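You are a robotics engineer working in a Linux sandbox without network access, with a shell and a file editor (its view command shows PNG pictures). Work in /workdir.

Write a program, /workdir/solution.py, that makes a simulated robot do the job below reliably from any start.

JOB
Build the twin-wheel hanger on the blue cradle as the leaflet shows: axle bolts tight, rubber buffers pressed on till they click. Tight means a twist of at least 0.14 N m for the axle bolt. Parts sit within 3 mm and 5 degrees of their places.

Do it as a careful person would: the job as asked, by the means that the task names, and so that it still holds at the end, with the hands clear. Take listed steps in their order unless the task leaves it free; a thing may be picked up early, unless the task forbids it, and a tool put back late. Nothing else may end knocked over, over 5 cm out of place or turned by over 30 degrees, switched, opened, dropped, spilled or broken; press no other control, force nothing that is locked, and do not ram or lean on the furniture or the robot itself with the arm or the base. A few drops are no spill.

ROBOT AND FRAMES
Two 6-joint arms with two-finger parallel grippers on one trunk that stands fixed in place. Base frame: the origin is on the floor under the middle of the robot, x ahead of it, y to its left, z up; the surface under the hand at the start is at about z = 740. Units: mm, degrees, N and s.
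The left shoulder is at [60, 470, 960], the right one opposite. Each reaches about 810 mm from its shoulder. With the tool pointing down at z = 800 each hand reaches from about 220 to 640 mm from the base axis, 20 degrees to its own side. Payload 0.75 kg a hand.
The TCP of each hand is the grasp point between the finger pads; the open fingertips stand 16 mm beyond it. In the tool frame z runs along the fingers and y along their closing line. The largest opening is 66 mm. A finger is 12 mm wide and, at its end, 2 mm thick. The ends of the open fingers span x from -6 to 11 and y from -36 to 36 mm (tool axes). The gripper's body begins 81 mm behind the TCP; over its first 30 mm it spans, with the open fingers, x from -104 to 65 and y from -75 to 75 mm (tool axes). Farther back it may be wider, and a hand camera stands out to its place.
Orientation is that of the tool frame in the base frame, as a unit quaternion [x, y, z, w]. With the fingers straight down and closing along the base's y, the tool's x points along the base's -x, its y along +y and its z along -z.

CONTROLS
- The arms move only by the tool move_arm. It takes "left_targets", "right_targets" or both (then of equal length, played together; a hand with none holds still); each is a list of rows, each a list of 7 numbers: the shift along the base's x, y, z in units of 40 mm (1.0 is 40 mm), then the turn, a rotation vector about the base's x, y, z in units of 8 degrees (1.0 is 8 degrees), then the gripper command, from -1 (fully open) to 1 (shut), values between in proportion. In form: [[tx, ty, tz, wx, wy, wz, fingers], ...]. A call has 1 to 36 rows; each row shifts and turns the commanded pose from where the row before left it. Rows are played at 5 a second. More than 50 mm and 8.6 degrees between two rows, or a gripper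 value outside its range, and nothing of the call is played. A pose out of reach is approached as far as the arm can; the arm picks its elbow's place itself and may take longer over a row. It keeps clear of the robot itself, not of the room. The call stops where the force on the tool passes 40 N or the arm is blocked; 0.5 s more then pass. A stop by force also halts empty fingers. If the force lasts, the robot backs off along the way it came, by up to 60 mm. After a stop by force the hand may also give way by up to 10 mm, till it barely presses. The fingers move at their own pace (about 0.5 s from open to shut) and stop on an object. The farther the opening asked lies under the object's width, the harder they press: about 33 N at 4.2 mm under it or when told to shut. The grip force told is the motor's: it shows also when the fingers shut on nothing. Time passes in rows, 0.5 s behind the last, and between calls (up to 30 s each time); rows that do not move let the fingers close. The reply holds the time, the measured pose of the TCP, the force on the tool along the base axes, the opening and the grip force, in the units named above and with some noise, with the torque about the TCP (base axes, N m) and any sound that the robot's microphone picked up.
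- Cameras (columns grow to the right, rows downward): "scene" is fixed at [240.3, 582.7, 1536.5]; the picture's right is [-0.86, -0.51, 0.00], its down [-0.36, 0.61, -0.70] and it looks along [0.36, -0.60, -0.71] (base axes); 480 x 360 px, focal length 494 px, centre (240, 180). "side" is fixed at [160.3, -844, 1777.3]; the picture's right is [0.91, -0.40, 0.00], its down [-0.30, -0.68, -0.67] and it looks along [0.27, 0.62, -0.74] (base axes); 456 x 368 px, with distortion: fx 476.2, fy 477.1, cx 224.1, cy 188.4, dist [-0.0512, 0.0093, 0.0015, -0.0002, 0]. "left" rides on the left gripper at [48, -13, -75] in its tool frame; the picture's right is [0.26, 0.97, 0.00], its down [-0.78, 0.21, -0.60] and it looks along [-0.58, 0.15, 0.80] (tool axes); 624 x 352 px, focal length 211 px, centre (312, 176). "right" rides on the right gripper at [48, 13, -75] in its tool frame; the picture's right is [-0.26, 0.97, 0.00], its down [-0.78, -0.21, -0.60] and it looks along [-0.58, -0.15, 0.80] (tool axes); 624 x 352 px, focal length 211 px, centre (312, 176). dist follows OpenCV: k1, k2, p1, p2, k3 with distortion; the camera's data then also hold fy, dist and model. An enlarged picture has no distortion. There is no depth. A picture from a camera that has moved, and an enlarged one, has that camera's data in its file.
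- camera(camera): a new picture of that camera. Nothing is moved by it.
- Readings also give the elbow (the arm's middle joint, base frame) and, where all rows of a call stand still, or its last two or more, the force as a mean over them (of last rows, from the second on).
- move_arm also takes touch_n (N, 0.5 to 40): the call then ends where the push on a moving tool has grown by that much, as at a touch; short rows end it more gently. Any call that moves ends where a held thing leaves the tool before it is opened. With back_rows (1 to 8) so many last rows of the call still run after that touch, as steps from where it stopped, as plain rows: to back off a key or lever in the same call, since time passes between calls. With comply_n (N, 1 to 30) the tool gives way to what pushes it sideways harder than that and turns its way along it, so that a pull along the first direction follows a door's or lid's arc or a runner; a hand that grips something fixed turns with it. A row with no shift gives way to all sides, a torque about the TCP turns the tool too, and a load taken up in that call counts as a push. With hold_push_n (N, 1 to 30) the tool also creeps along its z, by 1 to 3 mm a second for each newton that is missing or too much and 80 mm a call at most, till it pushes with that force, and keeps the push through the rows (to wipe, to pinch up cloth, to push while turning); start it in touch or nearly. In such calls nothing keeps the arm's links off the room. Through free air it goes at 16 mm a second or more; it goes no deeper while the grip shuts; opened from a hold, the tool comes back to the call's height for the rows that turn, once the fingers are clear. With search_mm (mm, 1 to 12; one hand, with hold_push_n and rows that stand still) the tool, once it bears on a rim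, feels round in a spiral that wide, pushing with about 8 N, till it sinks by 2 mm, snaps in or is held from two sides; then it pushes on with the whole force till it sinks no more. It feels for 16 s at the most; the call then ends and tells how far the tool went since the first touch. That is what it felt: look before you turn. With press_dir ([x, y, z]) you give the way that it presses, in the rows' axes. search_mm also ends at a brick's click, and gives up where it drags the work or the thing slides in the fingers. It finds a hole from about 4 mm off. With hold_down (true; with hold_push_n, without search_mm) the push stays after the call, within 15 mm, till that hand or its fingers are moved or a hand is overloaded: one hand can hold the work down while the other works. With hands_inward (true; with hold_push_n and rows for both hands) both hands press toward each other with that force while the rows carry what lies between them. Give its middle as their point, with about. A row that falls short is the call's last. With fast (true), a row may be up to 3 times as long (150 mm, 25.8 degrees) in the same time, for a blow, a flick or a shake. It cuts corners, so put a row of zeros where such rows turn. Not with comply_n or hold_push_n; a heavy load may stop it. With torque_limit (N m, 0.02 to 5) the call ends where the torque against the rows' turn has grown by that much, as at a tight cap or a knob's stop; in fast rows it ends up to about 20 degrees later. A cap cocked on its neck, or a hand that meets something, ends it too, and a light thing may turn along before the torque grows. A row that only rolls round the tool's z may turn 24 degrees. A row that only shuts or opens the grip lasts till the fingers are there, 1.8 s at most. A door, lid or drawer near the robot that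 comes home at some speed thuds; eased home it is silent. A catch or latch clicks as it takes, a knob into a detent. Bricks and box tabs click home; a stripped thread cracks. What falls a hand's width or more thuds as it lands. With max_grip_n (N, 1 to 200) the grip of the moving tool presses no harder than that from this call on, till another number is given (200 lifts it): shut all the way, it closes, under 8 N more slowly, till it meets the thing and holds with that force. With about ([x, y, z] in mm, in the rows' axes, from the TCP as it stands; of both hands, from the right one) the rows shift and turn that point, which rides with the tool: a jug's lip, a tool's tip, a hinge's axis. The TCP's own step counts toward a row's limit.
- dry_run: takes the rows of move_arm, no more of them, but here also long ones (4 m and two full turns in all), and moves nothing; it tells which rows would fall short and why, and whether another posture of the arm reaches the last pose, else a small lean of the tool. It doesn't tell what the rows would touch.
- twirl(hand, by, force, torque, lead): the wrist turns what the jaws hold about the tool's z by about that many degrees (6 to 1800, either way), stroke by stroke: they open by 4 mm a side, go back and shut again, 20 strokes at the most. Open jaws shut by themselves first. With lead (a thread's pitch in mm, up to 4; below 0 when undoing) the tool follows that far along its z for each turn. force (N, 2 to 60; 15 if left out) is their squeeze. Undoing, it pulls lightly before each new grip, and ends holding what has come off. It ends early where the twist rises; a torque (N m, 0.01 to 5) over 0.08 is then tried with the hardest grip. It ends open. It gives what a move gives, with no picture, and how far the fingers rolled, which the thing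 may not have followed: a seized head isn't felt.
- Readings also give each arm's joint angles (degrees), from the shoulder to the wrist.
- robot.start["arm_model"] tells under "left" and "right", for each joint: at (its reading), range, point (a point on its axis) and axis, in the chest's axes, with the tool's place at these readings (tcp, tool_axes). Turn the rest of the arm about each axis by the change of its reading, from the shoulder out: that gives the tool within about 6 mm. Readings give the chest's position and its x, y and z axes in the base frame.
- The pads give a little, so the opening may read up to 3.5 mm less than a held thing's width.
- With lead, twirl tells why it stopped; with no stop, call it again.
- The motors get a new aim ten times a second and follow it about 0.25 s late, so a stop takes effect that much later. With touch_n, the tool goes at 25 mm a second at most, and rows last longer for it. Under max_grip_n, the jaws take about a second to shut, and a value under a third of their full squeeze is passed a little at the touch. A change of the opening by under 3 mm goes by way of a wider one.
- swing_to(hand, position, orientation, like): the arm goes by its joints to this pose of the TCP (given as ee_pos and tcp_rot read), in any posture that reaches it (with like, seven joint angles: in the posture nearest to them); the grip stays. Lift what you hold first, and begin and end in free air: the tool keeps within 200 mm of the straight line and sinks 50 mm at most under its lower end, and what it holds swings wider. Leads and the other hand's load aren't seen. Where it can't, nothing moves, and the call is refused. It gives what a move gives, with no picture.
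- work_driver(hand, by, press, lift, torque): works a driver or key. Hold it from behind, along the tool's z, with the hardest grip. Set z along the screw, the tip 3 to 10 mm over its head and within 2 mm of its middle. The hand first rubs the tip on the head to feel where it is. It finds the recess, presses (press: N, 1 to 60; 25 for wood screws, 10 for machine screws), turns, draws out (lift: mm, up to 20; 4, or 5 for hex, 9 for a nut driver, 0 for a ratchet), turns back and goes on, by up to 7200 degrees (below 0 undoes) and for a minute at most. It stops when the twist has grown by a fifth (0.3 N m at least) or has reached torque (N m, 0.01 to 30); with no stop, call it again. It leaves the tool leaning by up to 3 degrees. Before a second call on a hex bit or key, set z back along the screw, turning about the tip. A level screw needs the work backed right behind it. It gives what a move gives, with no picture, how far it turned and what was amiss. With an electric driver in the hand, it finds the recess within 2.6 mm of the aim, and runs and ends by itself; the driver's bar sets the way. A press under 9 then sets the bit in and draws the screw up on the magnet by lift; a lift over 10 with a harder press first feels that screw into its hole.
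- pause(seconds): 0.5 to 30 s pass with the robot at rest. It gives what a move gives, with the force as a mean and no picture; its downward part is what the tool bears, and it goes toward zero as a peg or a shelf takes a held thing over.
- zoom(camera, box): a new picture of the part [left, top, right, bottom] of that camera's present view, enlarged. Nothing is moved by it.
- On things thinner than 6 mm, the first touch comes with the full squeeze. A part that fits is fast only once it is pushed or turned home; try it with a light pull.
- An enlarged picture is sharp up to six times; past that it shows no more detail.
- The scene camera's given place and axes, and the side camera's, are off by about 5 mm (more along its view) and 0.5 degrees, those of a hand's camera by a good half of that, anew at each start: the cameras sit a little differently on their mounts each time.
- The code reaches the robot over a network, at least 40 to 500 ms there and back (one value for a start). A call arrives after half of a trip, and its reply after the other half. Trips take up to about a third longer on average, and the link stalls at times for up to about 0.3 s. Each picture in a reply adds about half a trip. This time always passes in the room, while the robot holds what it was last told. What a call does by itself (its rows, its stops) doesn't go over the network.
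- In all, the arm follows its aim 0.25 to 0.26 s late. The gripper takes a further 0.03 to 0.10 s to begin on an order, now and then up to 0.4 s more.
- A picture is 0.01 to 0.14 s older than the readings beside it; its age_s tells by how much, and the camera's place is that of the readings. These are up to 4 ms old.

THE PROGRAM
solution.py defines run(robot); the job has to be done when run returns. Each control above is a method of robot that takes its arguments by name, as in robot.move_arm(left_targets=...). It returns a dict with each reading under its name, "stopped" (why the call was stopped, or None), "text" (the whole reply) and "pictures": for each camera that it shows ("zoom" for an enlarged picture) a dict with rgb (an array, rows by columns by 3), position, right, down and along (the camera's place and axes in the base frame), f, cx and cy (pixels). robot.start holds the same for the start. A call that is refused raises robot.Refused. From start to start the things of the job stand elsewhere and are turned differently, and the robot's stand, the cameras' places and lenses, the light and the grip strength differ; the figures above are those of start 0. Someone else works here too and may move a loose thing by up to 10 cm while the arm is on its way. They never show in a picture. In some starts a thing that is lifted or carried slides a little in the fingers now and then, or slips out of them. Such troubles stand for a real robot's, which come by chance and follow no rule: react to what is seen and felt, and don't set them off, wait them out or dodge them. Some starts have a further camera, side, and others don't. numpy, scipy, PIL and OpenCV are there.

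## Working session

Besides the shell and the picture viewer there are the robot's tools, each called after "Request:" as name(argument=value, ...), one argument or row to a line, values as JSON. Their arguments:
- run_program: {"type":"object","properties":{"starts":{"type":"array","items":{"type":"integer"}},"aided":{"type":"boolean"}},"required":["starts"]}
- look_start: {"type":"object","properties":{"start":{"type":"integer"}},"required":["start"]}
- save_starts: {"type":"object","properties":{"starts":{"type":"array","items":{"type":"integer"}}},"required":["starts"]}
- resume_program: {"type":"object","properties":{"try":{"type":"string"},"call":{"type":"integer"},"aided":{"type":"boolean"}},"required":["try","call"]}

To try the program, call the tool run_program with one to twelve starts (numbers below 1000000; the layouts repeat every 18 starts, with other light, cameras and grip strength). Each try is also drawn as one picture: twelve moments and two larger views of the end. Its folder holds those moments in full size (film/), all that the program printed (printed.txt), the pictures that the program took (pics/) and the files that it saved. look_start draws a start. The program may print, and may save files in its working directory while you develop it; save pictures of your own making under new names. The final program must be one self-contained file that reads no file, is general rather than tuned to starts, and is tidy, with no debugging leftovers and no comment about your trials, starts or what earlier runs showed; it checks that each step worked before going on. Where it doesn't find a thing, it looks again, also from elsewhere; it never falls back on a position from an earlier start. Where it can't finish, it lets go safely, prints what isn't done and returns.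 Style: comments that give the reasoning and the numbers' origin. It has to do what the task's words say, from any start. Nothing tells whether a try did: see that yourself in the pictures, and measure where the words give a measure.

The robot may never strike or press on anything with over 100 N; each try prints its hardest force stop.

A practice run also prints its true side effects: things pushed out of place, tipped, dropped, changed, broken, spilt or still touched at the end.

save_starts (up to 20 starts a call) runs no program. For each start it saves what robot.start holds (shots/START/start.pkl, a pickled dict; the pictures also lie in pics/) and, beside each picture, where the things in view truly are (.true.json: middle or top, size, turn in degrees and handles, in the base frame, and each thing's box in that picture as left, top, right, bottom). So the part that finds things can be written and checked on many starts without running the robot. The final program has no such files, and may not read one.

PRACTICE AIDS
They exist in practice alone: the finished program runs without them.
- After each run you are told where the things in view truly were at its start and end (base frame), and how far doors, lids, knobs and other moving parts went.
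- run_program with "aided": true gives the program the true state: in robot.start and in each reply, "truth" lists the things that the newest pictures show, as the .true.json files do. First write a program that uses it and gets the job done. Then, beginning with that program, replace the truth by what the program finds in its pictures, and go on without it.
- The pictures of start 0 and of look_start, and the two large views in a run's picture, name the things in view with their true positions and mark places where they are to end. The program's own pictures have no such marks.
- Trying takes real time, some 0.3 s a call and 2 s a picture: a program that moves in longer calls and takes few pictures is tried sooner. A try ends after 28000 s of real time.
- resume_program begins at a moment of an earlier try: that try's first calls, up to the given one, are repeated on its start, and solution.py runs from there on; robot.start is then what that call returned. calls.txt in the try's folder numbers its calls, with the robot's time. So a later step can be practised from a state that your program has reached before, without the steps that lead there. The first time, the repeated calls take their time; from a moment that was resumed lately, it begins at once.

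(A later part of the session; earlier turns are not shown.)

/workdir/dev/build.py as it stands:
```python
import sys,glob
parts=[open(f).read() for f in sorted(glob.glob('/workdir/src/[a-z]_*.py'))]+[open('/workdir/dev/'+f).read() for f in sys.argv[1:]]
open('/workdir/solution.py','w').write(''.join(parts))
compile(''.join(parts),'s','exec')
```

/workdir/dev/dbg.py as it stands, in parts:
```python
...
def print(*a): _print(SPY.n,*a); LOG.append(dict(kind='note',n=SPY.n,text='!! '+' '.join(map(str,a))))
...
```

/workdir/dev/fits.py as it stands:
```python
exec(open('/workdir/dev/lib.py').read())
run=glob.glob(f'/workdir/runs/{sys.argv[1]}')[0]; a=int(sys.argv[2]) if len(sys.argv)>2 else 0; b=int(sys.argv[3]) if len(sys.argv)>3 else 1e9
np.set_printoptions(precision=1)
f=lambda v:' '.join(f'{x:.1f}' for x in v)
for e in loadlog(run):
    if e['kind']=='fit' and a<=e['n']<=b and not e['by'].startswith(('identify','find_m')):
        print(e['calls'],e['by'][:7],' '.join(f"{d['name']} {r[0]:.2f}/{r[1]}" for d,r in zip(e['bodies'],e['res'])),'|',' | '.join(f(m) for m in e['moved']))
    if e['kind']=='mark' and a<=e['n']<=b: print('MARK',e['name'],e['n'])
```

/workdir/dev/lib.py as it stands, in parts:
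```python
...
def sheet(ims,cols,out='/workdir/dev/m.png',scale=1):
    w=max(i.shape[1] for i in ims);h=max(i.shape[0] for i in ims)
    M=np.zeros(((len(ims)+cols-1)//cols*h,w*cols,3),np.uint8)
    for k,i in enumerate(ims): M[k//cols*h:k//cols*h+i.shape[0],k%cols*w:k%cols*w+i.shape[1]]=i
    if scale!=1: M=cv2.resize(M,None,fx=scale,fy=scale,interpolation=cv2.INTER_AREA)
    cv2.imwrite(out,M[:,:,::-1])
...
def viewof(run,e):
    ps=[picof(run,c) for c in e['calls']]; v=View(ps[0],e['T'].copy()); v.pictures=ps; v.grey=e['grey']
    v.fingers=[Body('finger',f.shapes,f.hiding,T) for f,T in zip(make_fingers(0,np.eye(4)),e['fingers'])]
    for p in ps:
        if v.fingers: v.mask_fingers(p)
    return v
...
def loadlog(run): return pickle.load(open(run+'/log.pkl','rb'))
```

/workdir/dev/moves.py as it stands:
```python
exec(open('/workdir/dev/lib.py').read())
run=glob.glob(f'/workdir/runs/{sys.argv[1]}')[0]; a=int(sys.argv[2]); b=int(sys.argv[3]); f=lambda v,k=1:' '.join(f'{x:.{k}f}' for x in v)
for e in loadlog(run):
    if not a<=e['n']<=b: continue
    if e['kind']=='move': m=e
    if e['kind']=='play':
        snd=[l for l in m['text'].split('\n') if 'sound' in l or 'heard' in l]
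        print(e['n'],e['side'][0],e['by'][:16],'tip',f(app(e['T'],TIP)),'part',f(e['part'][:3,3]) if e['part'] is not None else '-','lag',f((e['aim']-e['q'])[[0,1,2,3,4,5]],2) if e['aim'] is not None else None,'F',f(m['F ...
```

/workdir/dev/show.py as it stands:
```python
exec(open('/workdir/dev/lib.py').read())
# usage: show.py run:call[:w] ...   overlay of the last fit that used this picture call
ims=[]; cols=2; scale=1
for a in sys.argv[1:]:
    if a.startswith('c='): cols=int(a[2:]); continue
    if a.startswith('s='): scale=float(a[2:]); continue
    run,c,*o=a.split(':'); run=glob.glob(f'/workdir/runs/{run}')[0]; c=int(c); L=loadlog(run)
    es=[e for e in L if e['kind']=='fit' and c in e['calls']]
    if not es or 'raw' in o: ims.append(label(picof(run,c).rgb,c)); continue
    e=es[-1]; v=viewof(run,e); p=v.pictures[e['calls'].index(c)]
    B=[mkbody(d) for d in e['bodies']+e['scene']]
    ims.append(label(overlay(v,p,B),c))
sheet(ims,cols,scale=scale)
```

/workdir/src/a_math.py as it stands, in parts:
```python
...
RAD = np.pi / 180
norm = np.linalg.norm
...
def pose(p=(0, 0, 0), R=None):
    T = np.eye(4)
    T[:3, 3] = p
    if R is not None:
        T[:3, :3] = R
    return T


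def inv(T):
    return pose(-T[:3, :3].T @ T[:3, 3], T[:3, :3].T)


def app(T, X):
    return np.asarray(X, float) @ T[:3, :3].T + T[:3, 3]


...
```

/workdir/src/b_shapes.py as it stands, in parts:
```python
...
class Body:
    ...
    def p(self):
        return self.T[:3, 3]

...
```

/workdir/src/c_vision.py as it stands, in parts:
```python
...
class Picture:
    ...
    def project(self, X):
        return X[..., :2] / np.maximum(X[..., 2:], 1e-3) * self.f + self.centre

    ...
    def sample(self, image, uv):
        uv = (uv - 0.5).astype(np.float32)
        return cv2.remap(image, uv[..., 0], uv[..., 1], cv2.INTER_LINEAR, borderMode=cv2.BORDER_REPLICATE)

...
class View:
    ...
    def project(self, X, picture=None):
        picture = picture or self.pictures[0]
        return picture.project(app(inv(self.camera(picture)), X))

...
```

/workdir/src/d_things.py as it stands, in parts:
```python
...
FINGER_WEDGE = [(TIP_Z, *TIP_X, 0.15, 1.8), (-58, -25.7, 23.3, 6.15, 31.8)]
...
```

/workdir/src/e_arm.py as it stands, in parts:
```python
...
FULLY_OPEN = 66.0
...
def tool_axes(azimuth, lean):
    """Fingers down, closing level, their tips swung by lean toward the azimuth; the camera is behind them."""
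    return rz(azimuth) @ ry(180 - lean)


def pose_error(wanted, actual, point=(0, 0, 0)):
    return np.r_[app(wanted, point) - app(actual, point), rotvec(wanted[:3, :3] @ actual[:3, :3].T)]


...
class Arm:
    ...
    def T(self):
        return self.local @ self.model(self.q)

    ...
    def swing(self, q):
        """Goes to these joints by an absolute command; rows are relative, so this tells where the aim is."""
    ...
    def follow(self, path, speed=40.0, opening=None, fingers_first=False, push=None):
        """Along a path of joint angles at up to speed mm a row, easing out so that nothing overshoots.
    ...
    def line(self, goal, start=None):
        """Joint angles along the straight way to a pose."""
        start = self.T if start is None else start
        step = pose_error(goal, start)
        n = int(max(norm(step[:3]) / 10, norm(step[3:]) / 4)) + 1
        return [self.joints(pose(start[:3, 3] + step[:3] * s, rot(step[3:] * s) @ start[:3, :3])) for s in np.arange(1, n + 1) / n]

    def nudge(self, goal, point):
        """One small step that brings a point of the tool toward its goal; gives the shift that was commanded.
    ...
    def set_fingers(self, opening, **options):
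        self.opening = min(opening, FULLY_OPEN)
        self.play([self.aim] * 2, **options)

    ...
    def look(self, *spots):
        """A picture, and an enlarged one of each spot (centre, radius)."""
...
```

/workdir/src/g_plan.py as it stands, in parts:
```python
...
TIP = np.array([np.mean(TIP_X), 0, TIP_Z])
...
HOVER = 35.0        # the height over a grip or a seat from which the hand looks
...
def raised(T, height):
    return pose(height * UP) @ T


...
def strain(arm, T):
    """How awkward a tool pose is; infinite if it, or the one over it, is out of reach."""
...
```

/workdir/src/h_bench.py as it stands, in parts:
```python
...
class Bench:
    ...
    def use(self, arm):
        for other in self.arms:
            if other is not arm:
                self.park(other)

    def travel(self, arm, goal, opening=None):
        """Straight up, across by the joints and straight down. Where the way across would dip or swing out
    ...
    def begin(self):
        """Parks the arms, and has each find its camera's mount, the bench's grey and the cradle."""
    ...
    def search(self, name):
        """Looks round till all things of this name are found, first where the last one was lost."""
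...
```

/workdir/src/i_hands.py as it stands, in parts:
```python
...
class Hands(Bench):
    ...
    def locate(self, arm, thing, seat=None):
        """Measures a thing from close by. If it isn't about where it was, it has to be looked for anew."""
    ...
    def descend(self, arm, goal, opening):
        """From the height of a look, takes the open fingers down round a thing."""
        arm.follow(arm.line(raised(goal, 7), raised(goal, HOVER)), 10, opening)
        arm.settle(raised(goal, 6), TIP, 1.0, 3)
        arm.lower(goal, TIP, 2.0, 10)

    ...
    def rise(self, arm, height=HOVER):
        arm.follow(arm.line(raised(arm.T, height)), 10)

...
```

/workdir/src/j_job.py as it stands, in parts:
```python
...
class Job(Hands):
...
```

```bash
cd /workdir && cat > dev/x.py <<'E'
def poly(R):
    (z0,a0,b0,*_),(z1,a1,b1,*_)=FINGER_WEDGE
    C=np.array([(a1,0,z1),(a0,0,z0),(b0,0,z0),(b1,0,z1)])
    return np.vstack([np.linspace(p,q,200) for p,q in zip(C,C[1:])])@R.T
def gp(kind,lean,spin,low,side=1):
    R=tool_axes(spin,lean if spin==0 else -lean); P=poly(R); z=low-P[:,2].min()
    if kind=='T':
        m=(P[:,2]+z>0)&(P[:,2]+z<4); return pose([-23.0-P[m,0].max(),0,z],R)
    m=P[:,2]+z<27
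    if kind=='L': return pose([35-P[m,0].max(),50*side,z],R)
    if kind=='F': m=abs(P[:,2]+z-25)<2; return pose([-4-P[m,0].mean(),50*side,z],R)
def dev(robot):
    J=Job(robot); J.begin(); J.search('frame'); arm=J.arms[0]; J.use(arm); fr=J.frame
    def tr():
        t=[t for t in robot.truth if t['name']=='hanger frame']; return t and (t[0]['tilt'],t[0]['foot_top_z'][0])
    for kind,lean,low in (('T',0,-2),('T',20,-3),('T',-20,-3),('T',40,-4),('L',0,6),('L',20,6),('L',35,6),('F',0,6)):
      try:
        def best():
            return min(((strain(arm,fr.T@g),i,g) for i,g in enumerate(gp(kind,lean,sp,low,sd) for sp in (0,180) for sd in (1,-1))),key=lambda o:o[:2])
        c,_,g=best()
        if c>25: print(kind,lean,'unreachable'); continue
        J.travel(arm,raised(fr.T@g,HOVER+(15 if kind=='T' else 10)),FULLY_OPEN); J.locate(arm,fr); goal=fr.T@g; t0=tr()
        J.descend(arm,goal,52 if kind=='T' else 40)
        arm.set_fingers(0,max_grip_n=200); h=inv(fr.T)@arm.T; e=pose_error(h,g,TIP); w=arm.width
        arm.load=4.7; T0=arm.T
        arm.follow(arm.line(raised(T0,25)),6); arm.look(); t1=tr(); w1=arm.width
        robot.pause(seconds=10); arm.look(); t2=tr()
        print(kind,lean,'err',e[:3],'w',w,w1,'tilt',t0,t1,t2)
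        arm.follow(arm.line(T0),5,push=0); arm.load=0; arm.set_fingers(arm.width+12); J.rise(arm,45)
      except Trouble as t:
        print(kind,lean,str(t)[-90:]); arm.load=0; arm.swing(arm.q); arm.set_fingers(50); J.rise(arm,45)
        if fr.T is None: J.search('frame')
E
python3 dev/build.py dbg.py x.py
```

```text
(no output)
```

Request:
run_program(
  starts=[123,111],
  aided=true,
)

```text
start 123: the program ran to its end; ended at 356 s after 214 calls; force stops 0; side effects: none; picture: runs/022_start123/film.png
truly, at the start (base frame, mm): hanger frame middle [407.0, 387.0, 766.0], turned 166.0 degrees; nylon wheel middle [360.0, 197.0, 749.0], turned -56.0 degrees; brass bush middle [559.0, -100.0, 773.0], turned -90.0 degrees; axle washer middle [509.0, -100.0, 770.0], turned -90.0 degrees; nylon wheel middle [377.0, -208.0, 749.0], turned 105.0 degrees; brass bush middle [560.0, -152.0, 773.0], turned -90.0 degrees; axle washer middle [510.0, -152.0, 770.0], turned -90.0 degrees; axle bolt middle [418.0, -34.0, 747.0], turned -78.0 degrees; rubber buffer middle [459.0, -100.0, 769.0], turned -90.0 degrees; axle bolt middle [347.0, 13.0, 747.0], turned 173.0 degrees; rubber buffer middle [460.0, -152.0, 769.0], turned -90.0 degrees; coil spring middle [345.0, -330.0, 751.0], turned -95.0 degrees; nylon guide middle [435.0, -295.0, 753.0], turned -84.0 degrees; axle board middle [535.0, -126.0, 756.0], turned -90.0 degrees; frame rest middle [367.0, 376.0, 746.0], turned -173.0 degrees; nylon guide middle [425.0, -355.0, 753.0], turned -98.0 degrees
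truly, at the end (base frame, mm): hanger frame middle [411.0, 373.0, 766.0], turned 166.0 degrees; nylon wheel middle [360.0, 197.0, 749.0], turned -56.0 degrees; brass bush middle [559.0, -100.0, 773.0], turned -90.0 degrees; axle washer middle [509.0, -100.0, 770.0], turned -90.0 degrees; nylon wheel middle [377.0, -208.0, 749.0], turned 105.0 degrees; brass bush middle [560.0, -152.0, 773.0], turned -90.0 degrees; axle washer middle [510.0, -152.0, 770.0], turned -90.0 degrees; axle bolt middle [418.0, -34.0, 747.0], turned -78.0 degrees; rubber buffer middle [459.0, -100.0, 769.0], turned -90.0 degrees; axle bolt middle [347.0, 13.0, 747.0], turned 173.0 degrees; rubber buffer middle [460.0, -152.0, 769.0], turned -90.0 degrees; frame rest middle [373.0, 373.0, 746.0], turned -173.0 degrees; wax pot middle [470.0, 543.0, 763.0], turned -92.0 degrees; latch bar middle [345.0, -530.0, 746.0], turned -88.0 degrees; track stop middle [561.0, 540.0, 758.0], turned 82.0 degrees; coil spring middle [345.0, -330.0, 751.0], turned -95.0 degrees
51 T 0 err [ 0.5 -0.8  2.3] w 35.6 35.6 tilt (0, 752.0) (21, 752.0) (23, 751.0)
73 T 20 err [ 0.1 -0.7  3.2] w 36.0 36.0 tilt (0, 752.0) (20, 751.0) (21, 752.0)
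97 T -20 err [ 0.3 -4.3  2.2] w 37.2 36.0 tilt (0, 752.0) (20, 747.0) (21, 747.0)
98 T -20 ow 4 (left hand): the held thing left the tool; the commanded pose is now the measured one
120 T 40 err [-1.6  2.4  6.3] w 35.6 35.6 tilt (0, 752.0) (21, 750.0) (22, 750.0)
143 L 0 err [ 0.7 -0.8 -0.5] w 25.7 26.0 tilt (0, 752.0) (13, 737.0) (14, 738.0)
164 L 20 err [ 0.  -1.4 -0.9] w 25.7 25.7 tilt (0, 752.0) (13, 739.0) (14, 738.0)
185 L 35 err [0.4 0.  0.1] w 25.7 26.0 tilt (0, 752.0) (13, 739.0) (13, 739.0)
211 F 0 err [ 0.3  1.1 -0.4] w 22.6 22.6 tilt (0, 752.0) (7, 753.0) (13, 736.0)
214 calls 214 sim 355 real 464

start 111: the program ran to its end; ended at 298 s after 185 calls; force stops 0; side effects: none; picture: runs/022_start111/film.png
truly, at the start (base frame, mm): hanger frame middle [494.0, 213.0, 766.0], turned -18.0 degrees; nylon wheel middle [313.0, 0.0, 749.0], turned -154.0 degrees; brass bush middle [508.0, -252.0, 773.0], turned -93.0 degrees; axle washer middle [458.0, -249.0, 770.0], turned -93.0 degrees; nylon wheel middle [309.0, -369.0, 749.0], turned -146.0 degrees; brass bush middle [505.0, -304.0, 773.0], turned -93.0 degrees; axle washer middle [455.0, -301.0, 770.0], turned -93.0 degrees; axle bolt middle [494.0, -192.0, 747.0], turned -95.0 degrees; rubber buffer middle [408.0, -246.0, 769.0], turned -93.0 degrees; axle bolt middle [608.0, -166.0, 747.0], turned 102.0 degrees; rubber buffer middle [405.0, -298.0, 769.0], turned -93.0 degrees; coil spring middle [345.0, -480.0, 751.0], turned -95.0 degrees; nylon guide middle [435.0, -445.0, 753.0], turned -84.0 degrees; nylon guide middle [425.0, -505.0, 753.0], turned -98.0 degrees; axle board middle [481.0, -277.0, 756.0], turned -93.0 degrees; latch plate middle [545.0, -485.0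, 749.0], turned -87.0 degrees
truly, at the end (base frame, mm): hanger frame middle [492.0, 230.0, 766.0], turned -20.0 degrees; nylon wheel middle [313.0, 0.0, 749.0], turned -154.0 degrees; brass bush middle [508.0, -252.0, 773.0], turned -93.0 degrees; axle washer middle [458.0, -249.0, 770.0], turned -93.0 degrees; nylon wheel middle [309.0, -369.0, 749.0], turned -146.0 degrees; brass bush middle [505.0, -304.0, 773.0], turned -93.0 degrees; axle washer middle [455.0, -301.0, 770.0], turned -93.0 degrees; axle bolt middle [494.0, -192.0, 747.0], turned -95.0 degrees; rubber buffer middle [408.0, -246.0, 769.0], turned -93.0 degrees; axle bolt middle [608.0, -166.0, 747.0], turned 102.0 degrees; rubber buffer middle [405.0, -298.0, 769.0], turned -93.0 degrees; frame rest middle [497.0, 233.0, 746.0], turned 177.0 degrees; wax pot middle [460.0, 385.0, 763.0], turned -90.0 degrees; track stop middle [561.0, 390.0, 758.0], turned 82.0 degrees; anti-jump disc middle [360.0, 400.0, 749.0], turned -90.0 degrees; floor guide middle [460.0, 475.0, 757.0], turned -102.0 degrees
54 T 0 err [-14.3   5.1  -5.4] w 35.8 35.8 tilt (0, 752.0) (20, 746.0) (23, 747.0)
72 T 20 err [-0.1  1.6 -1.2] w 35.8 35.8 tilt (0, 752.0) (1, 770.0) (1, 771.0)
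95 T -20 err [ 7.7 -1.1  0.9] w 35.8 35.8 tilt (0, 752.0) (23, 747.0) (26, 746.0)
113 T 40 err [ 0.3 -0.2  0.2] w 35.8 35.8 tilt (0, 752.0) (1, 770.0) (1, 772.0)
130 L 0 err [ 0.4  0.2 -0.1] w 25.8 25.8 tilt (0, 752.0) (9, 747.0) (10, 748.0)
148 L 20 err [ 0.4  1.3 -0.2] w 25.8 25.8 tilt (0, 752.0) (9, 747.0) (10, 747.0)
165 L 35 err [-0.3  0.9 -1.1] w 25.8 25.8 tilt (0, 752.0) (9, 747.0) (9, 747.0)
182 F 0 err [-0.6  0.8 -0.4] w 22.4 22.7 tilt (0, 752.0) (12, 740.0) (13, 740.0)
185 calls 185 sim 298 real 420
```

```bash
cd /workdir && python3 dev/fits.py 022_start111 | grep locate | cut -c1-60; python3 dev/fits.py 022_start123 | grep locate | cut -c1-60; python3 dev/moves.py 022_start111 38 52 | cut -c1-60; python3 dev/moves.py 022_start123 30 49 | cut -c1-60
```

```text
[39, 40] locate frame 0.80/473 | 0.8 0.7 1.8 -0.7 -0.3 0.9 |
[60, 61] locate frame 0.82/763 | -6.5 -3.5 -1.5 1.1 -0.4 -2.
[78, 79] locate frame 0.86/380 | -4.1 1.1 0.1 0.3 -1.2 -0.3 
[101, 102] locate frame 0.77/761 | 4.9 10.6 -0.1 -0.8 1.5 -0
[119, 120] locate frame 0.81/432 | 0.1 2.9 0.6 0.6 -0.9 0.2 
[136, 137] locate frame 0.81/378 | 0.1 1.3 -0.6 0.1 0.8 0.2 
[153, 154] locate frame 0.82/370 | 1.1 2.0 -0.1 -0.0 0.2 0.3
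[170, 171] locate frame 0.81/679 | 0.5 3.8 -0.8 0.1 -0.4 0.1
[30, 31] locate frame 0.87/821 | -0.6 1.9 1.5 0.2 -1.5 0.0 |
[56, 57] locate frame 0.84/806 | 0.5 -0.7 0.2 0.3 -0.4 -1.5 
[79, 80] locate frame 0.83/463 | 0.6 0.9 -0.2 0.7 0.9 -0.0 |
[104, 105] locate frame 0.81/811 | -0.3 -1.4 0.2 -0.2 -0.6 4
[126, 127] locate frame 0.81/553 | 1.1 -2.6 0.3 -0.3 0.6 -1.
[149, 150] locate frame 0.83/433 | 0.7 -1.2 -0.5 0.1 -0.8 -0
[169, 170] locate frame 0.72/350 | -0.7 -1.6 -0.1 0.2 -0.3 -
[191, 192] locate frame 0.79/582 | -1.5 -4.9 0.8 0.3 0.8 0.4
38 l follow<travel tip 483.0 230.0 797.3 part - lag 0.13 -0.
41 l follow<descend tip 487.9 235.2 758.3 part - lag 0.36 -0
42 l nudge<settle tip 487.6 235.1 757.9 part - lag -0.58 -0.
43 l nudge<settle tip 487.4 234.6 758.0 part - lag -0.94 -0.
44 l nudge<settle tip 487.4 234.5 757.9 part - lag -1.22 -0.
45 l nudge<lower tip 487.6 233.8 758.0 part - lag -1.39 0.13
46 l nudge<lower tip 487.6 233.3 757.8 part - lag -1.62 0.25
47 l nudge<lower tip 487.9 232.8 757.7 part - lag -1.80 0.43
48 l nudge<lower tip 487.5 232.0 757.6 part - lag -1.93 0.61
49 l nudge<lower tip 478.0 221.0 746.7 part - lag -0.65 -0.5
50 l set_fingers<dev tip 476.9 219.5 746.0 part - lag -0.46 
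51 l follow<dev tip 476.5 218.9 766.9 part - lag -0.07 -2.88
32 l follow<descend tip 390.7 397.4 758.4 part - lag -0.35 0
33 l nudge<settle tip 390.4 397.1 756.0 part - lag -0.41 -0.
34 l nudge<lower tip 390.4 397.3 754.6 part - lag -0.36 -0.0
35 l nudge<lower tip 389.6 396.5 752.3 part - lag -0.21 -0.2
36 l nudge<lower tip 389.9 396.4 752.3 part - lag -0.24 -0.1
37 l nudge<lower tip 390.1 396.3 752.2 part - lag -0.19 -0.1
38 l nudge<lower tip 390.2 396.2 752.5 part - lag -0.04 0.04
39 l nudge<lower tip 391.0 396.4 752.1 part - lag -0.07 0.17
40 l nudge<lower tip 391.4 396.3 752.2 part - lag -0.11 0.31
41 l nudge<lower tip 391.8 395.8 752.3 part - lag 0.06 0.49 
42 l nudge<lower tip 391.7 395.8 752.4 part - lag 0.15 0.65 
43 l nudge<lower tip 392.0 395.7 752.5 part - lag 0.17 0.87 
44 l nudge<lower tip 392.1 395.6 752.5 part - lag 0.26 0.99 
45 l nudge<lower tip 392.2 395.5 752.6 part - lag 0.28 1.14 
46 l nudge<lower tip 392.0 395.4 752.7 part - lag 0.36 1.35 
47 l set_fingers<dev tip 390.2 396.5 752.2 part - lag 0.36 1
48 l follow<dev tip 388.7 397.0 775.2 part - lag -0.20 -1.91
```

```bash
cd /workdir && python3 dev/show.py 022_start111:40:raw 022_start111:61:raw 022_start111:70:raw 022_start111:111:raw 022_start123:31:raw 022_start123:49:raw c=2
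```

```text
(no output)
```

View /workdir/dev/m.png

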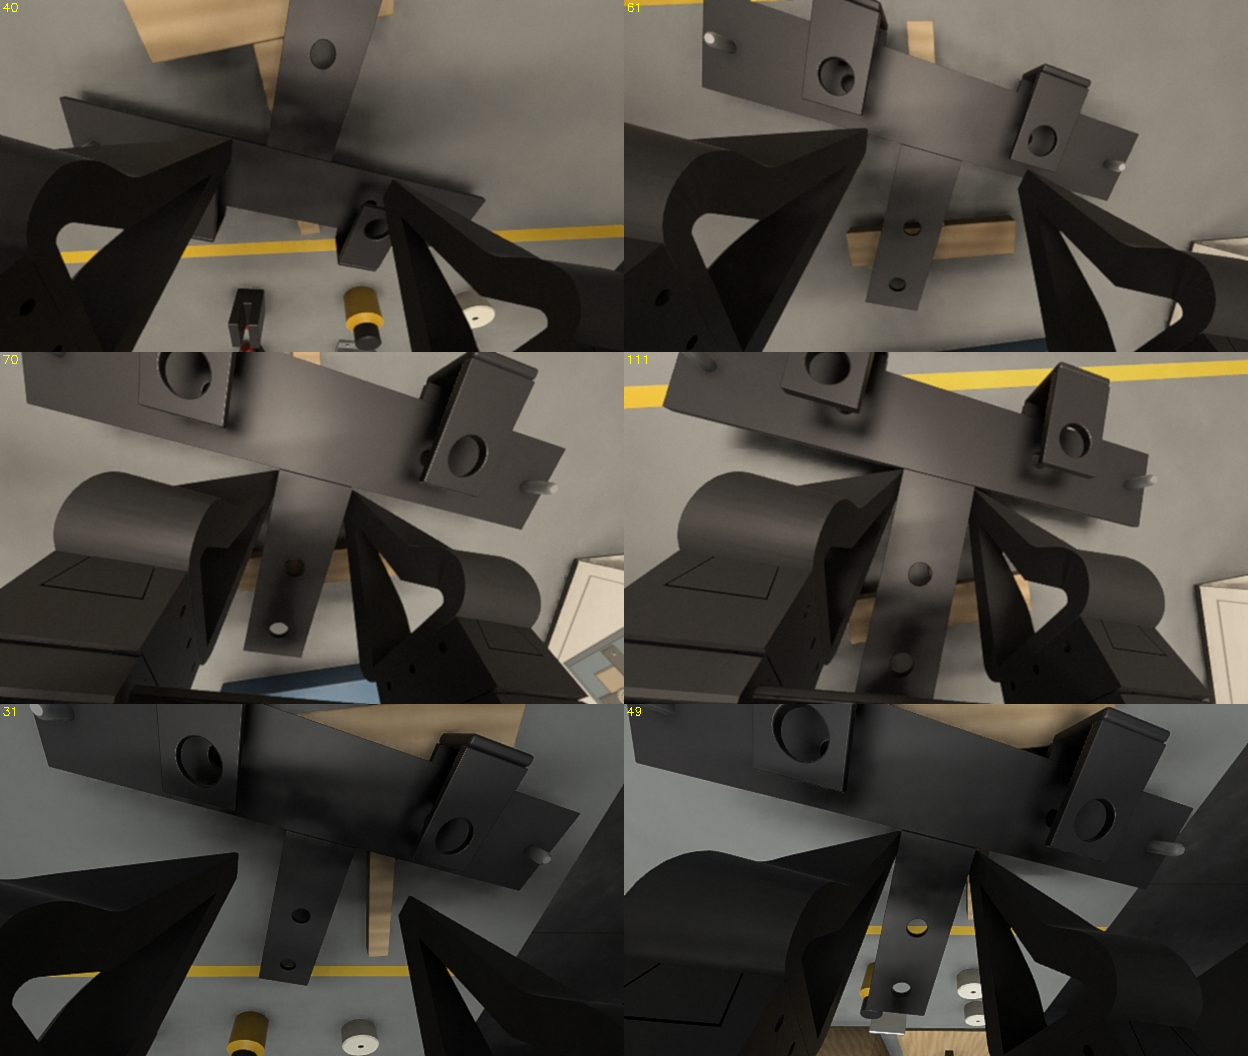

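```bash
cd /workdir && rm -rf /tmp/slot* && cat > dev/x.py <<'E'
import os
def slot():
    for i in range(99):
        try: os.mkdir(f'/tmp/slot{i}'); return i
        except OSError: pass
def poly(R):
    (z0,a0,b0,*_),(z1,a1,b1,*_)=FINGER_WEDGE
    C=np.array([(a1,0,z1),(a0,0,z0),(b0,0,z0),(b1,0,z1)])
    return np.vstack([np.linspace(p,q,200) for p,q in zip(C,C[1:])])@R.T
def gp(lean,spin,low,gap):
    R=tool_axes(spin,lean if spin==0 else -lean); P=poly(R); z=low-P[:,2].min()
    m=(P[:,2]+z>0)&(P[:,2]+z<4); return pose([-22.0-gap-P[m,0].max(),0,z],R)
TR=[[(0,-2,0),(0,-4,0),(0,0,0),(0,-6,0),(0,-4,4),(-15,-4,0)],[(20,-4,4),(20,-4,8),(20,-2,0),(20,-6,0),(20,-4,0),(20,-.5,0)],[(40,-4,4),(40,-4,8),(40,-2,0),(40,-7,0),(40,-4,0),(10,-3,0)]]
def dev(robot):
    k=slot(); J=Job(robot); J.begin(); J.search('frame'); arm=J.arms[0]; J.use(arm); fr=J.frame
    def tr():
        t=[t for t in robot.truth if t['name']=='hanger frame']; return t and t[0]['tilt']
    for lean,low,gap in TR[k%3]:
      try:
        c,_,g=min(((strain(arm,fr.T@g),i,g) for i,g in enumerate(gp(lean,sp,low,gap) for sp in (0,180))),key=lambda o:o[:2])
        if c>40: print(lean,'unreachable'); continue
        back=pose([-max(5-gap,0)-(4 if low<-5 else 0),0,0])@g
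        J.travel(arm,raised(fr.T@back,50),FULLY_OPEN); J.locate(arm,fr); goal=fr.T@g
        J.descend(arm,fr.T@back,46)
        for _ in range(3): arm.nudge(fr.T@pose([1.5*(gap==0),0,0])@g,TIP)
        arm.set_fingers(0,max_grip_n=20); w=arm.width
        J.locate(arm,fr); h=inv(fr.T)@arm.T; e=pose_error(h,g,TIP); t0=tr()
        arm.load=4.7; T0=arm.T
        arm.follow(arm.line(raised(T0,18)),6); arm.look(); t1=tr()
        robot.pause(seconds=10); arm.look(); t2=tr()
        print(lean,'low',round(low+e[2],1),'gap',round(gap-e[0],1),'cam','behind' if g[0,0]<0 else 'front','w',w,'tilt',t0,t1,t2)
        arm.follow(arm.line(T0),5,push=0); arm.load=0; arm.set_fingers(arm.width+12); arm.follow(arm.line(fr.T@back),5,push=0); J.rise(arm,45)
      except Trouble as t:
        print(lean,str(t)[-90:]); arm.load=0; arm.swing(arm.q); arm.set_fingers(50); J.rise(arm,45)
        if fr.T is None: J.search('frame')
E
python3 dev/build.py dbg.py x.py
```

```text
(no output)
```

Request:
run_program(
  starts=[111,129,147],
  aided=true,
)

```text
start 111: the program ran to its end; ended at 225 s after 182 calls; force stops 0; side effects: none; picture: runs/023_start111/film.png
truly, at the start (base frame, mm): hanger frame middle [494.0, 213.0, 766.0], turned -18.0 degrees; nylon wheel middle [313.0, 0.0, 749.0], turned -154.0 degrees; brass bush middle [508.0, -252.0, 773.0], turned -93.0 degrees; axle washer middle [458.0, -249.0, 770.0], turned -93.0 degrees; nylon wheel middle [309.0, -369.0, 749.0], turned -146.0 degrees; brass bush middle [505.0, -304.0, 773.0], turned -93.0 degrees; axle washer middle [455.0, -301.0, 770.0], turned -93.0 degrees; axle bolt middle [494.0, -192.0, 747.0], turned -95.0 degrees; rubber buffer middle [408.0, -246.0, 769.0], turned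 -93.0 degrees; axle bolt middle [608.0, -166.0, 747.0], turned 102.0 degrees; rubber buffer middle [405.0, -298.0, 769.0], turned -93.0 degrees; coil spring middle [345.0, -480.0, 751.0], turned -95.0 degrees; nylon guide middle [435.0, -445.0, 753.0], turned -84.0 degrees; nylon guide middle [425.0, -505.0, 753.0], turned -98.0 degrees; axle board middle [481.0, -277.0, 756.0], turned -93.0 degrees; latch plate middle [545.0, -485.0, 749.0], turned -87.0 degrees
truly, at the end (base frame, mm): hanger frame middle [491.0, 229.0, 766.0], turned -17.0 degrees; nylon wheel middle [313.0, 0.0, 749.0], turned -154.0 degrees; brass bush middle [508.0, -252.0, 773.0], turned -93.0 degrees; axle washer middle [458.0, -249.0, 770.0], turned -93.0 degrees; nylon wheel middle [309.0, -369.0, 749.0], turned -146.0 degrees; brass bush middle [505.0, -304.0, 773.0], turned -93.0 degrees; axle washer middle [455.0, -301.0, 770.0], turned -93.0 degrees; axle bolt middle [494.0, -192.0, 747.0], turned -95.0 degrees; rubber buffer middle [408.0, -246.0, 769.0], turned -93.0 degrees; axle bolt middle [608.0, -166.0, 747.0], turned 102.0 degrees; rubber buffer middle [405.0, -298.0, 769.0], turned -93.0 degrees; frame rest middle [502.0, 234.0, 746.0], turned -174.0 degrees; wax pot middle [460.0, 385.0, 763.0], turned -90.0 degrees; track stop middle [561.0, 390.0, 758.0], turned 82.0 degrees; anti-jump disc middle [360.0, 400.0, 749.0], turned -90.0 degrees; floor guide middle [460.0, 475.0, 757.0], turned -102.0 degrees
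59 20 low -5.7 gap 4.5 cam front w 35.8 tilt 0 12 14
83 20 low -4.1 gap 8.5 cam front w 35.8 tilt 0 16 18
108 20 low -3.9 gap 1.6 cam front w 35.8 tilt 0 1 2
130 20 low -7.2 gap 0.9 cam front w 35.8 tilt 0 5 5
154 20 low -5.8 gap 0.9 cam front w 35.8 tilt 0 1 1
178 20 low -2.5 gap 1.3 cam front w 35.8 tilt 0 1 1
182 calls 182 sim 225 real 317

start 129: the program ran to its end; ended at 258 s after 178 calls; force stops 0; side effects: none; picture: runs/023_start129/film.png
truly, at the start (base frame, mm): hanger frame middle [494.0, 213.0, 766.0], turned -18.0 degrees; nylon wheel middle [313.0, 0.0, 749.0], turned -154.0 degrees; brass bush middle [508.0, -252.0, 773.0], turned -93.0 degrees; axle washer middle [458.0, -249.0, 770.0], turned -93.0 degrees; nylon wheel middle [309.0, -369.0, 749.0], turned -146.0 degrees; brass bush middle [505.0, -304.0, 773.0], turned -93.0 degrees; axle washer middle [455.0, -301.0, 770.0], turned -93.0 degrees; axle bolt middle [494.0, -192.0, 747.0], turned -95.0 degrees; rubber buffer middle [408.0, -246.0, 769.0], turned -93.0 degrees; axle bolt middle [608.0, -166.0, 747.0], turned 102.0 degrees; rubber buffer middle [405.0, -298.0, 769.0], turned -93.0 degrees; nylon guide middle [435.0, -445.0, 753.0], turned -84.0 degrees; nylon guide middle [425.0, -505.0, 753.0], turned -98.0 degrees; coil spring middle [345.0, -480.0, 751.0], turned -95.0 degrees; axle board middle [481.0, -277.0, 756.0], turned -93.0 degrees; latch plate middle [545.0, -485.0, 749.0], turned -87.0 degrees
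truly, at the end (base frame, mm): hanger frame middle [517.0, 231.0, 766.0], turned -19.0 degrees; nylon wheel middle [313.0, 0.0, 749.0], turned -154.0 degrees; brass bush middle [508.0, -252.0, 773.0], turned -93.0 degrees; axle washer middle [458.0, -249.0, 770.0], turned -93.0 degrees; nylon wheel middle [309.0, -369.0, 749.0], turned -146.0 degrees; brass bush middle [505.0, -304.0, 773.0], turned -93.0 degrees; axle washer middle [455.0, -301.0, 770.0], turned -93.0 degrees; axle bolt middle [494.0, -192.0, 747.0], turned -95.0 degrees; rubber buffer middle [408.0, -246.0, 769.0], turned -93.0 degrees; axle bolt middle [608.0, -166.0, 747.0], turned 102.0 degrees; rubber buffer middle [405.0, -298.0, 769.0], turned -93.0 degrees; coil spring middle [345.0, -480.0, 751.0], turned -95.0 degrees; wax pot middle [460.0, 385.0, 763.0], turned -90.0 degrees; nylon guide middle [425.0, -505.0, 753.0], turned -98.0 degrees; frame rest middle [505.0, 235.0, 746.0], turned -175.0 degrees; nylon guide middle [435.0, -445.0, 753.0], turned -84.0 degrees
48 0 low -1.3 gap 0.6 cam behind w 35.9 tilt 0 11 15
73 0 low -4.2 gap 1.0 cam behind w 35.9 tilt 0 15 19
97 0 low -1.2 gap 1.1 cam behind w 35.9 tilt 6 21 24
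121 0 low -6.0 gap 1.4 cam behind w 35.9 tilt 5 19 23
145 0 low -8.3 gap 4.6 cam behind w 35.9 tilt 5 18 22
170 -15 the frame is not where it was expected
178 calls 178 sim 255 real 335

start 147: the program ran to its end; ended at 249 s after 178 calls; force stops 0; side effects: none; picture: runs/023_start147/film.png
truly, at the start (base frame, mm): hanger frame middle [494.0, 213.0, 766.0], turned -18.0 degrees; nylon wheel middle [313.0, 0.0, 749.0], turned -154.0 degrees; brass bush middle [508.0, -252.0, 773.0], turned -93.0 degrees; axle washer middle [458.0, -249.0, 770.0], turned -93.0 degrees; nylon wheel middle [309.0, -369.0, 749.0], turned -146.0 degrees; brass bush middle [505.0, -304.0, 773.0], turned -93.0 degrees; axle washer middle [455.0, -301.0, 770.0], turned -93.0 degrees; axle bolt middle [494.0, -192.0, 747.0], turned -95.0 degrees; rubber buffer middle [408.0, -246.0, 769.0], turned -93.0 degrees; axle bolt middle [608.0, -166.0, 747.0], turned 102.0 degrees; rubber buffer middle [405.0, -298.0, 769.0], turned -93.0 degrees; nylon guide middle [435.0, -445.0, 753.0], turned -84.0 degrees; axle board middle [481.0, -277.0, 756.0], turned -93.0 degrees; coil spring middle [345.0, -480.0, 751.0], turned -95.0 degrees; nylon guide middle [425.0, -505.0, 753.0], turned -98.0 degrees; latch plate middle [545.0, -485.0, 749.0], turned -87.0 degrees
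truly, at the end (base frame, mm): hanger frame middle [491.0, 227.0, 766.0], turned -14.0 degrees; nylon wheel middle [313.0, 0.0, 749.0], turned -154.0 degrees; brass bush middle [508.0, -252.0, 773.0], turned -93.0 degrees; axle washer middle [458.0, -249.0, 770.0], turned -93.0 degrees; nylon wheel middle [309.0, -369.0, 749.0], turned -146.0 degrees; brass bush middle [505.0, -304.0, 773.0], turned -93.0 degrees; axle washer middle [455.0, -301.0, 770.0], turned -93.0 degrees; axle bolt middle [494.0, -192.0, 747.0], turned -95.0 degrees; rubber buffer middle [408.0, -246.0, 769.0], turned -93.0 degrees; axle bolt middle [608.0, -166.0, 747.0], turned 102.0 degrees; rubber buffer middle [405.0, -298.0, 769.0], turned -93.0 degrees; frame rest middle [501.0, 234.0, 746.0], turned -175.0 degrees; wax pot middle [460.0, 385.0, 763.0], turned -90.0 degrees; track stop middle [561.0, 390.0, 758.0], turned 82.0 degrees; anti-jump disc middle [360.0, 400.0, 749.0], turned -90.0 degrees; floor guide middle [460.0, 475.0, 757.0], turned -102.0 degrees
52 40 low -5.9 gap 3.8 cam front w 35.9 tilt 0 11 14
76 40 low -3.8 gap 8.4 cam front w 35.8 tilt 0 14 16
102 40 low -2.2 gap 0.6 cam front w 35.8 tilt 0 16 18
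124 40 low -9.2 gap -1.0 cam front w 35.9 tilt 0 2 2
147 40 low -4.3 gap 1.0 cam front w 35.8 tilt 0 0 0
174 10 low -4.7 gap 1.0 cam front w 35.8 tilt 0 0 0
178 calls 178 sim 249 real 331
```

```bash
cd /workdir && rm -rf /tmp/slot* && python3 - <<'E'
s=open('dev/x.py').read()
a=s.index('TR='); b=s.index('def dev')
s=s[:a]+"TR=[[(12,-1,180,15),(25,-1,180,15),(35,-1,180,15),(45,-1,180,15),(25,-3,180,15),(35,-3,180,15),(25,1,180,15)],[(25,-1,180,11),(35,-1,180,11),(45,-1,180,11),(25,-3,180,11),(35,-3,180,11),(45,-3,180,11),(15,-2,180,11)],[(15,-1,0,15),(25,-1,0,15),(35,-1,0,15),(25,-3,0,15),(35,-3,0,15),(25,-1,0,20),(15,-1,0,20)]]\n"+s[b:]
s=s.replace("for lean,low,gap in TR[k%3]:\n      try:","for lean,cz,spn,N in TR[k%3]:\n      try:\n        low=cz-10*np.sin(lean*RAD); gap=0")
s=s.replace("for sp in (0,180))","for sp in (spn,))").replace("max_grip_n=20","max_grip_n=N").replace("print(lean,'low',round(low+e[2],1)","print(N,'N',lean,'corner',round(cz+e[2],1)").replace("-(4 if low<-5 else 0)","-1").replace("seconds=10","seconds=6")
s=s.replace("arm.follow(arm.line(raised(T0,18)),6)","arm.follow(arm.line(raised(T0,22)),12)")
open('dev/x.py','w').write(s)
E
python3 dev/build.py dbg.py x.py
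```

```text
(no output)
```

Request:
run_program(
  starts=[111,129,147],
  aided=true,
)

```text
start 111: the program ran to its end; ended at 228 s after 201 calls; force stops 0; side effects: none; picture: runs/024_start111/film.png
truly, at the start (base frame, mm): hanger frame middle [494.0, 213.0, 766.0], turned -18.0 degrees; nylon wheel middle [313.0, 0.0, 749.0], turned -154.0 degrees; brass bush middle [508.0, -252.0, 773.0], turned -93.0 degrees; axle washer middle [458.0, -249.0, 770.0], turned -93.0 degrees; nylon wheel middle [309.0, -369.0, 749.0], turned -146.0 degrees; brass bush middle [505.0, -304.0, 773.0], turned -93.0 degrees; axle washer middle [455.0, -301.0, 770.0], turned -93.0 degrees; axle bolt middle [494.0, -192.0, 747.0], turned -95.0 degrees; rubber buffer middle [408.0, -246.0, 769.0], turned -93.0 degrees; axle bolt middle [608.0, -166.0, 747.0], turned 102.0 degrees; rubber buffer middle [405.0, -298.0, 769.0], turned -93.0 degrees; coil spring middle [345.0, -480.0, 751.0], turned -95.0 degrees; nylon guide middle [435.0, -445.0, 753.0], turned -84.0 degrees; nylon guide middle [425.0, -505.0, 753.0], turned -98.0 degrees; axle board middle [481.0, -277.0, 756.0], turned -93.0 degrees; latch plate middle [545.0, -485.0, 749.0], turned -87.0 degrees
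truly, at the end (base frame, mm): hanger frame middle [504.0, 235.0, 766.0], turned -10.0 degrees; nylon wheel middle [313.0, 0.0, 749.0], turned -154.0 degrees; brass bush middle [508.0, -252.0, 773.0], turned -93.0 degrees; axle washer middle [458.0, -249.0, 770.0], turned -93.0 degrees; nylon wheel middle [309.0, -369.0, 749.0], turned -146.0 degrees; brass bush middle [505.0, -304.0, 773.0], turned -93.0 degrees; axle washer middle [455.0, -301.0, 770.0], turned -93.0 degrees; axle bolt middle [494.0, -192.0, 747.0], turned -95.0 degrees; rubber buffer middle [408.0, -246.0, 769.0], turned -93.0 degrees; axle bolt middle [608.0, -166.0, 747.0], turned 102.0 degrees; rubber buffer middle [405.0, -298.0, 769.0], turned -93.0 degrees; frame rest middle [507.0, 233.0, 746.0], turned -174.0 degrees; wax pot middle [460.0, 385.0, 763.0], turned -90.0 degrees; track stop middle [561.0, 390.0, 758.0], turned 82.0 degrees; anti-jump disc middle [360.0, 400.0, 749.0], turned -90.0 degrees; floor guide middle [460.0, 475.0, 757.0], turned -102.0 degrees
58 15 N 15 corner -0.7 gap 0.9 cam behind w 35.8 tilt 0 11 12
81 15 N 25 corner -2.8 gap 0.3 cam behind w 35.8 tilt 0 4 23
104 15 N 35 corner -2.2 gap 0.3 cam behind w 35.8 tilt 0 8 10
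126 15 N 25 corner -2.8 gap 0.4 cam behind w 35.8 tilt 0 11 23
148 15 N 35 corner -2.8 gap 0.5 cam behind w 35.8 tilt 0 12 18
171 20 N 25 corner -1.0 gap 1.0 cam behind w 35.8 tilt 6 6 6
197 20 N 15 corner -2.5 gap 1.3 cam behind w 35.8 tilt 6 10 11
201 calls 201 sim 228 real 345

start 129: the program ran to its end; ended at 270 s after 202 calls; force stops 0; side effects: none; picture: runs/024_start129/film.png
truly, at the start (base frame, mm): hanger frame middle [494.0, 213.0, 766.0], turned -18.0 degrees; nylon wheel middle [313.0, 0.0, 749.0], turned -154.0 degrees; brass bush middle [508.0, -252.0, 773.0], turned -93.0 degrees; axle washer middle [458.0, -249.0, 770.0], turned -93.0 degrees; nylon wheel middle [309.0, -369.0, 749.0], turned -146.0 degrees; brass bush middle [505.0, -304.0, 773.0], turned -93.0 degrees; axle washer middle [455.0, -301.0, 770.0], turned -93.0 degrees; axle bolt middle [494.0, -192.0, 747.0], turned -95.0 degrees; rubber buffer middle [408.0, -246.0, 769.0], turned -93.0 degrees; axle bolt middle [608.0, -166.0, 747.0], turned 102.0 degrees; rubber buffer middle [405.0, -298.0, 769.0], turned -93.0 degrees; nylon guide middle [435.0, -445.0, 753.0], turned -84.0 degrees; nylon guide middle [425.0, -505.0, 753.0], turned -98.0 degrees; coil spring middle [345.0, -480.0, 751.0], turned -95.0 degrees; axle board middle [481.0, -277.0, 756.0], turned -93.0 degrees; latch plate middle [545.0, -485.0, 749.0], turned -87.0 degrees
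truly, at the end (base frame, mm): hanger frame middle [510.0, 240.0, 766.0], turned -12.0 degrees; nylon wheel middle [313.0, 0.0, 749.0], turned -154.0 degrees; brass bush middle [508.0, -252.0, 773.0], turned -93.0 degrees; axle washer middle [458.0, -249.0, 770.0], turned -93.0 degrees; nylon wheel middle [309.0, -369.0, 749.0], turned -146.0 degrees; brass bush middle [505.0, -304.0, 773.0], turned -93.0 degrees; axle washer middle [455.0, -301.0, 770.0], turned -93.0 degrees; axle bolt middle [494.0, -192.0, 747.0], turned -95.0 degrees; rubber buffer middle [408.0, -246.0, 769.0], turned -93.0 degrees; axle bolt middle [608.0, -166.0, 747.0], turned 102.0 degrees; rubber buffer middle [405.0, -298.0, 769.0], turned -93.0 degrees; frame rest middle [507.0, 234.0, 746.0], turned -173.0 degrees; wax pot middle [460.0, 385.0, 763.0], turned -90.0 degrees; track stop middle [561.0, 390.0, 758.0], turned 82.0 degrees; anti-jump disc middle [360.0, 400.0, 749.0], turned -90.0 degrees; floor guide middle [460.0, 475.0, 757.0], turned -102.0 degrees
58 15 N 12 corner -2.7 gap 1.1 cam front w 35.9 tilt 0 1 2
80 15 N 25 corner -3.0 gap 0.9 cam front w 35.9 tilt 0 1 1
104 15 N 35 corner -1.5 gap 1.4 cam front w 35.9 tilt 6 23 24
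129 15 N 45 corner -1.9 gap 1.0 cam front w 35.9 tilt 5 6 6
151 15 N 25 corner -4.8 gap 0.6 cam front w 35.9 tilt 5 6 6
177 15 N 35 corner -3.7 gap 0.9 cam front w 35.9 tilt 5 6 6
198 15 N 25 corner 0.4 gap 1.5 cam front w 35.9 tilt 5 25 26
202 calls 202 sim 270 real 377

start 147: the program ran to its end; ended at 259 s after 198 calls; force stops 0; side effects: none; picture: runs/024_start147/film.png
truly, at the start (base frame, mm): hanger frame middle [494.0, 213.0, 766.0], turned -18.0 degrees; nylon wheel middle [313.0, 0.0, 749.0], turned -154.0 degrees; brass bush middle [508.0, -252.0, 773.0], turned -93.0 degrees; axle washer middle [458.0, -249.0, 770.0], turned -93.0 degrees; nylon wheel middle [309.0, -369.0, 749.0], turned -146.0 degrees; brass bush middle [505.0, -304.0, 773.0], turned -93.0 degrees; axle washer middle [455.0, -301.0, 770.0], turned -93.0 degrees; axle bolt middle [494.0, -192.0, 747.0], turned -95.0 degrees; rubber buffer middle [408.0, -246.0, 769.0], turned -93.0 degrees; axle bolt middle [608.0, -166.0, 747.0], turned 102.0 degrees; rubber buffer middle [405.0, -298.0, 769.0], turned -93.0 degrees; nylon guide middle [435.0, -445.0, 753.0], turned -84.0 degrees; axle board middle [481.0, -277.0, 756.0], turned -93.0 degrees; coil spring middle [345.0, -480.0, 751.0], turned -95.0 degrees; nylon guide middle [425.0, -505.0, 753.0], turned -98.0 degrees; latch plate middle [545.0, -485.0, 749.0], turned -87.0 degrees
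truly, at the end (base frame, mm): hanger frame middle [503.0, 242.0, 767.0], turned -11.0 degrees; nylon wheel middle [313.0, 0.0, 749.0], turned -154.0 degrees; brass bush middle [508.0, -252.0, 773.0], turned -93.0 degrees; axle washer middle [458.0, -249.0, 770.0], turned -93.0 degrees; nylon wheel middle [309.0, -369.0, 749.0], turned -146.0 degrees; brass bush middle [505.0, -304.0, 773.0], turned -93.0 degrees; axle washer middle [455.0, -301.0, 770.0], turned -93.0 degrees; axle bolt middle [494.0, -192.0, 747.0], turned -95.0 degrees; rubber buffer middle [408.0, -246.0, 769.0], turned -93.0 degrees; axle bolt middle [608.0, -166.0, 747.0], turned 102.0 degrees; rubber buffer middle [405.0, -298.0, 769.0], turned -93.0 degrees; frame rest middle [505.0, 236.0, 746.0], turned -174.0 degrees; wax pot middle [460.0, 385.0, 763.0], turned -90.0 degrees; track stop middle [561.0, 390.0, 758.0], turned 82.0 degrees; anti-jump disc middle [360.0, 400.0, 749.0], turned -90.0 degrees; floor guide middle [460.0, 475.0, 757.0], turned -102.0 degrees
50 11 N 25 corner -2.9 gap 0.9 cam front w 36.0 tilt 0 5 6
75 11 N 35 corner -2.4 gap 0.7 cam front w 35.9 tilt 0 1 1
97 11 N 45 corner -1.1 gap 1.8 cam front w 36.0 tilt 0 21 23
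121 11 N 25 corner -5.1 gap 0.4 cam front w 36.0 tilt 0 23 24
146 11 N 35 corner -5.2 gap -0.5 cam front w 35.9 tilt 0 26 27
169 11 N 45 corner -3.6 gap 0.4 cam front w 35.9 tilt 0 19 19
194 11 N 15 corner -3.1 gap 0.8 cam front w 35.9 tilt 0 12 12
198 calls 198 sim 259 real 368
```

```bash
cd /workdir && cat > /tmp/b.py <<'E'
exec(open('/workdir/dev/lib.py').read())
# after the frame has left: rest alone. Use views from run 021_start120 (later scans) and 108:52
import re
ims=[]
for run,calls in (('021_start120',None),('021_start118',None),('021_start116',None)):
    run='runs/'+run; L=loadlog(run)
    m=[e for e in L if e['kind']=='mark']; fr=[e for e in L if e['kind']=='fit' and e['by']=='locate'][0]['bodies'][0]['T']; n0=[e['n'] for e in m if 'frame' in e['name']][0]
    c=app(fr,[-40,0,0]); best=None
    for e in L:
        if e['kind']=='fit' and e['by']=='orient' and e['n']>n0 and e['res'][0][0]>.6 and e['res'][0][1]>60:
            d=norm(e['T'][:2,3]+e['T'][:2,2]*150-c[:2])
            if best is None or d<best[0]: best=d,e
    if not best: continue
    v=viewof(run,best[1]); p=v.pictures[0]
    g=np.arange(-125,125,.5); X=np.stack(np.meshgrid(g,g,[752.]),-1)[:,:,0]+[*c[:2],0]
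    im=p.sample(p.rgb,v.project(X)).copy()
    im[::20,::20]=(255,0,0); ims.append(im)
sheet(ims,3)
E
python3 /tmp/b.py
```

```text
(no output)
```

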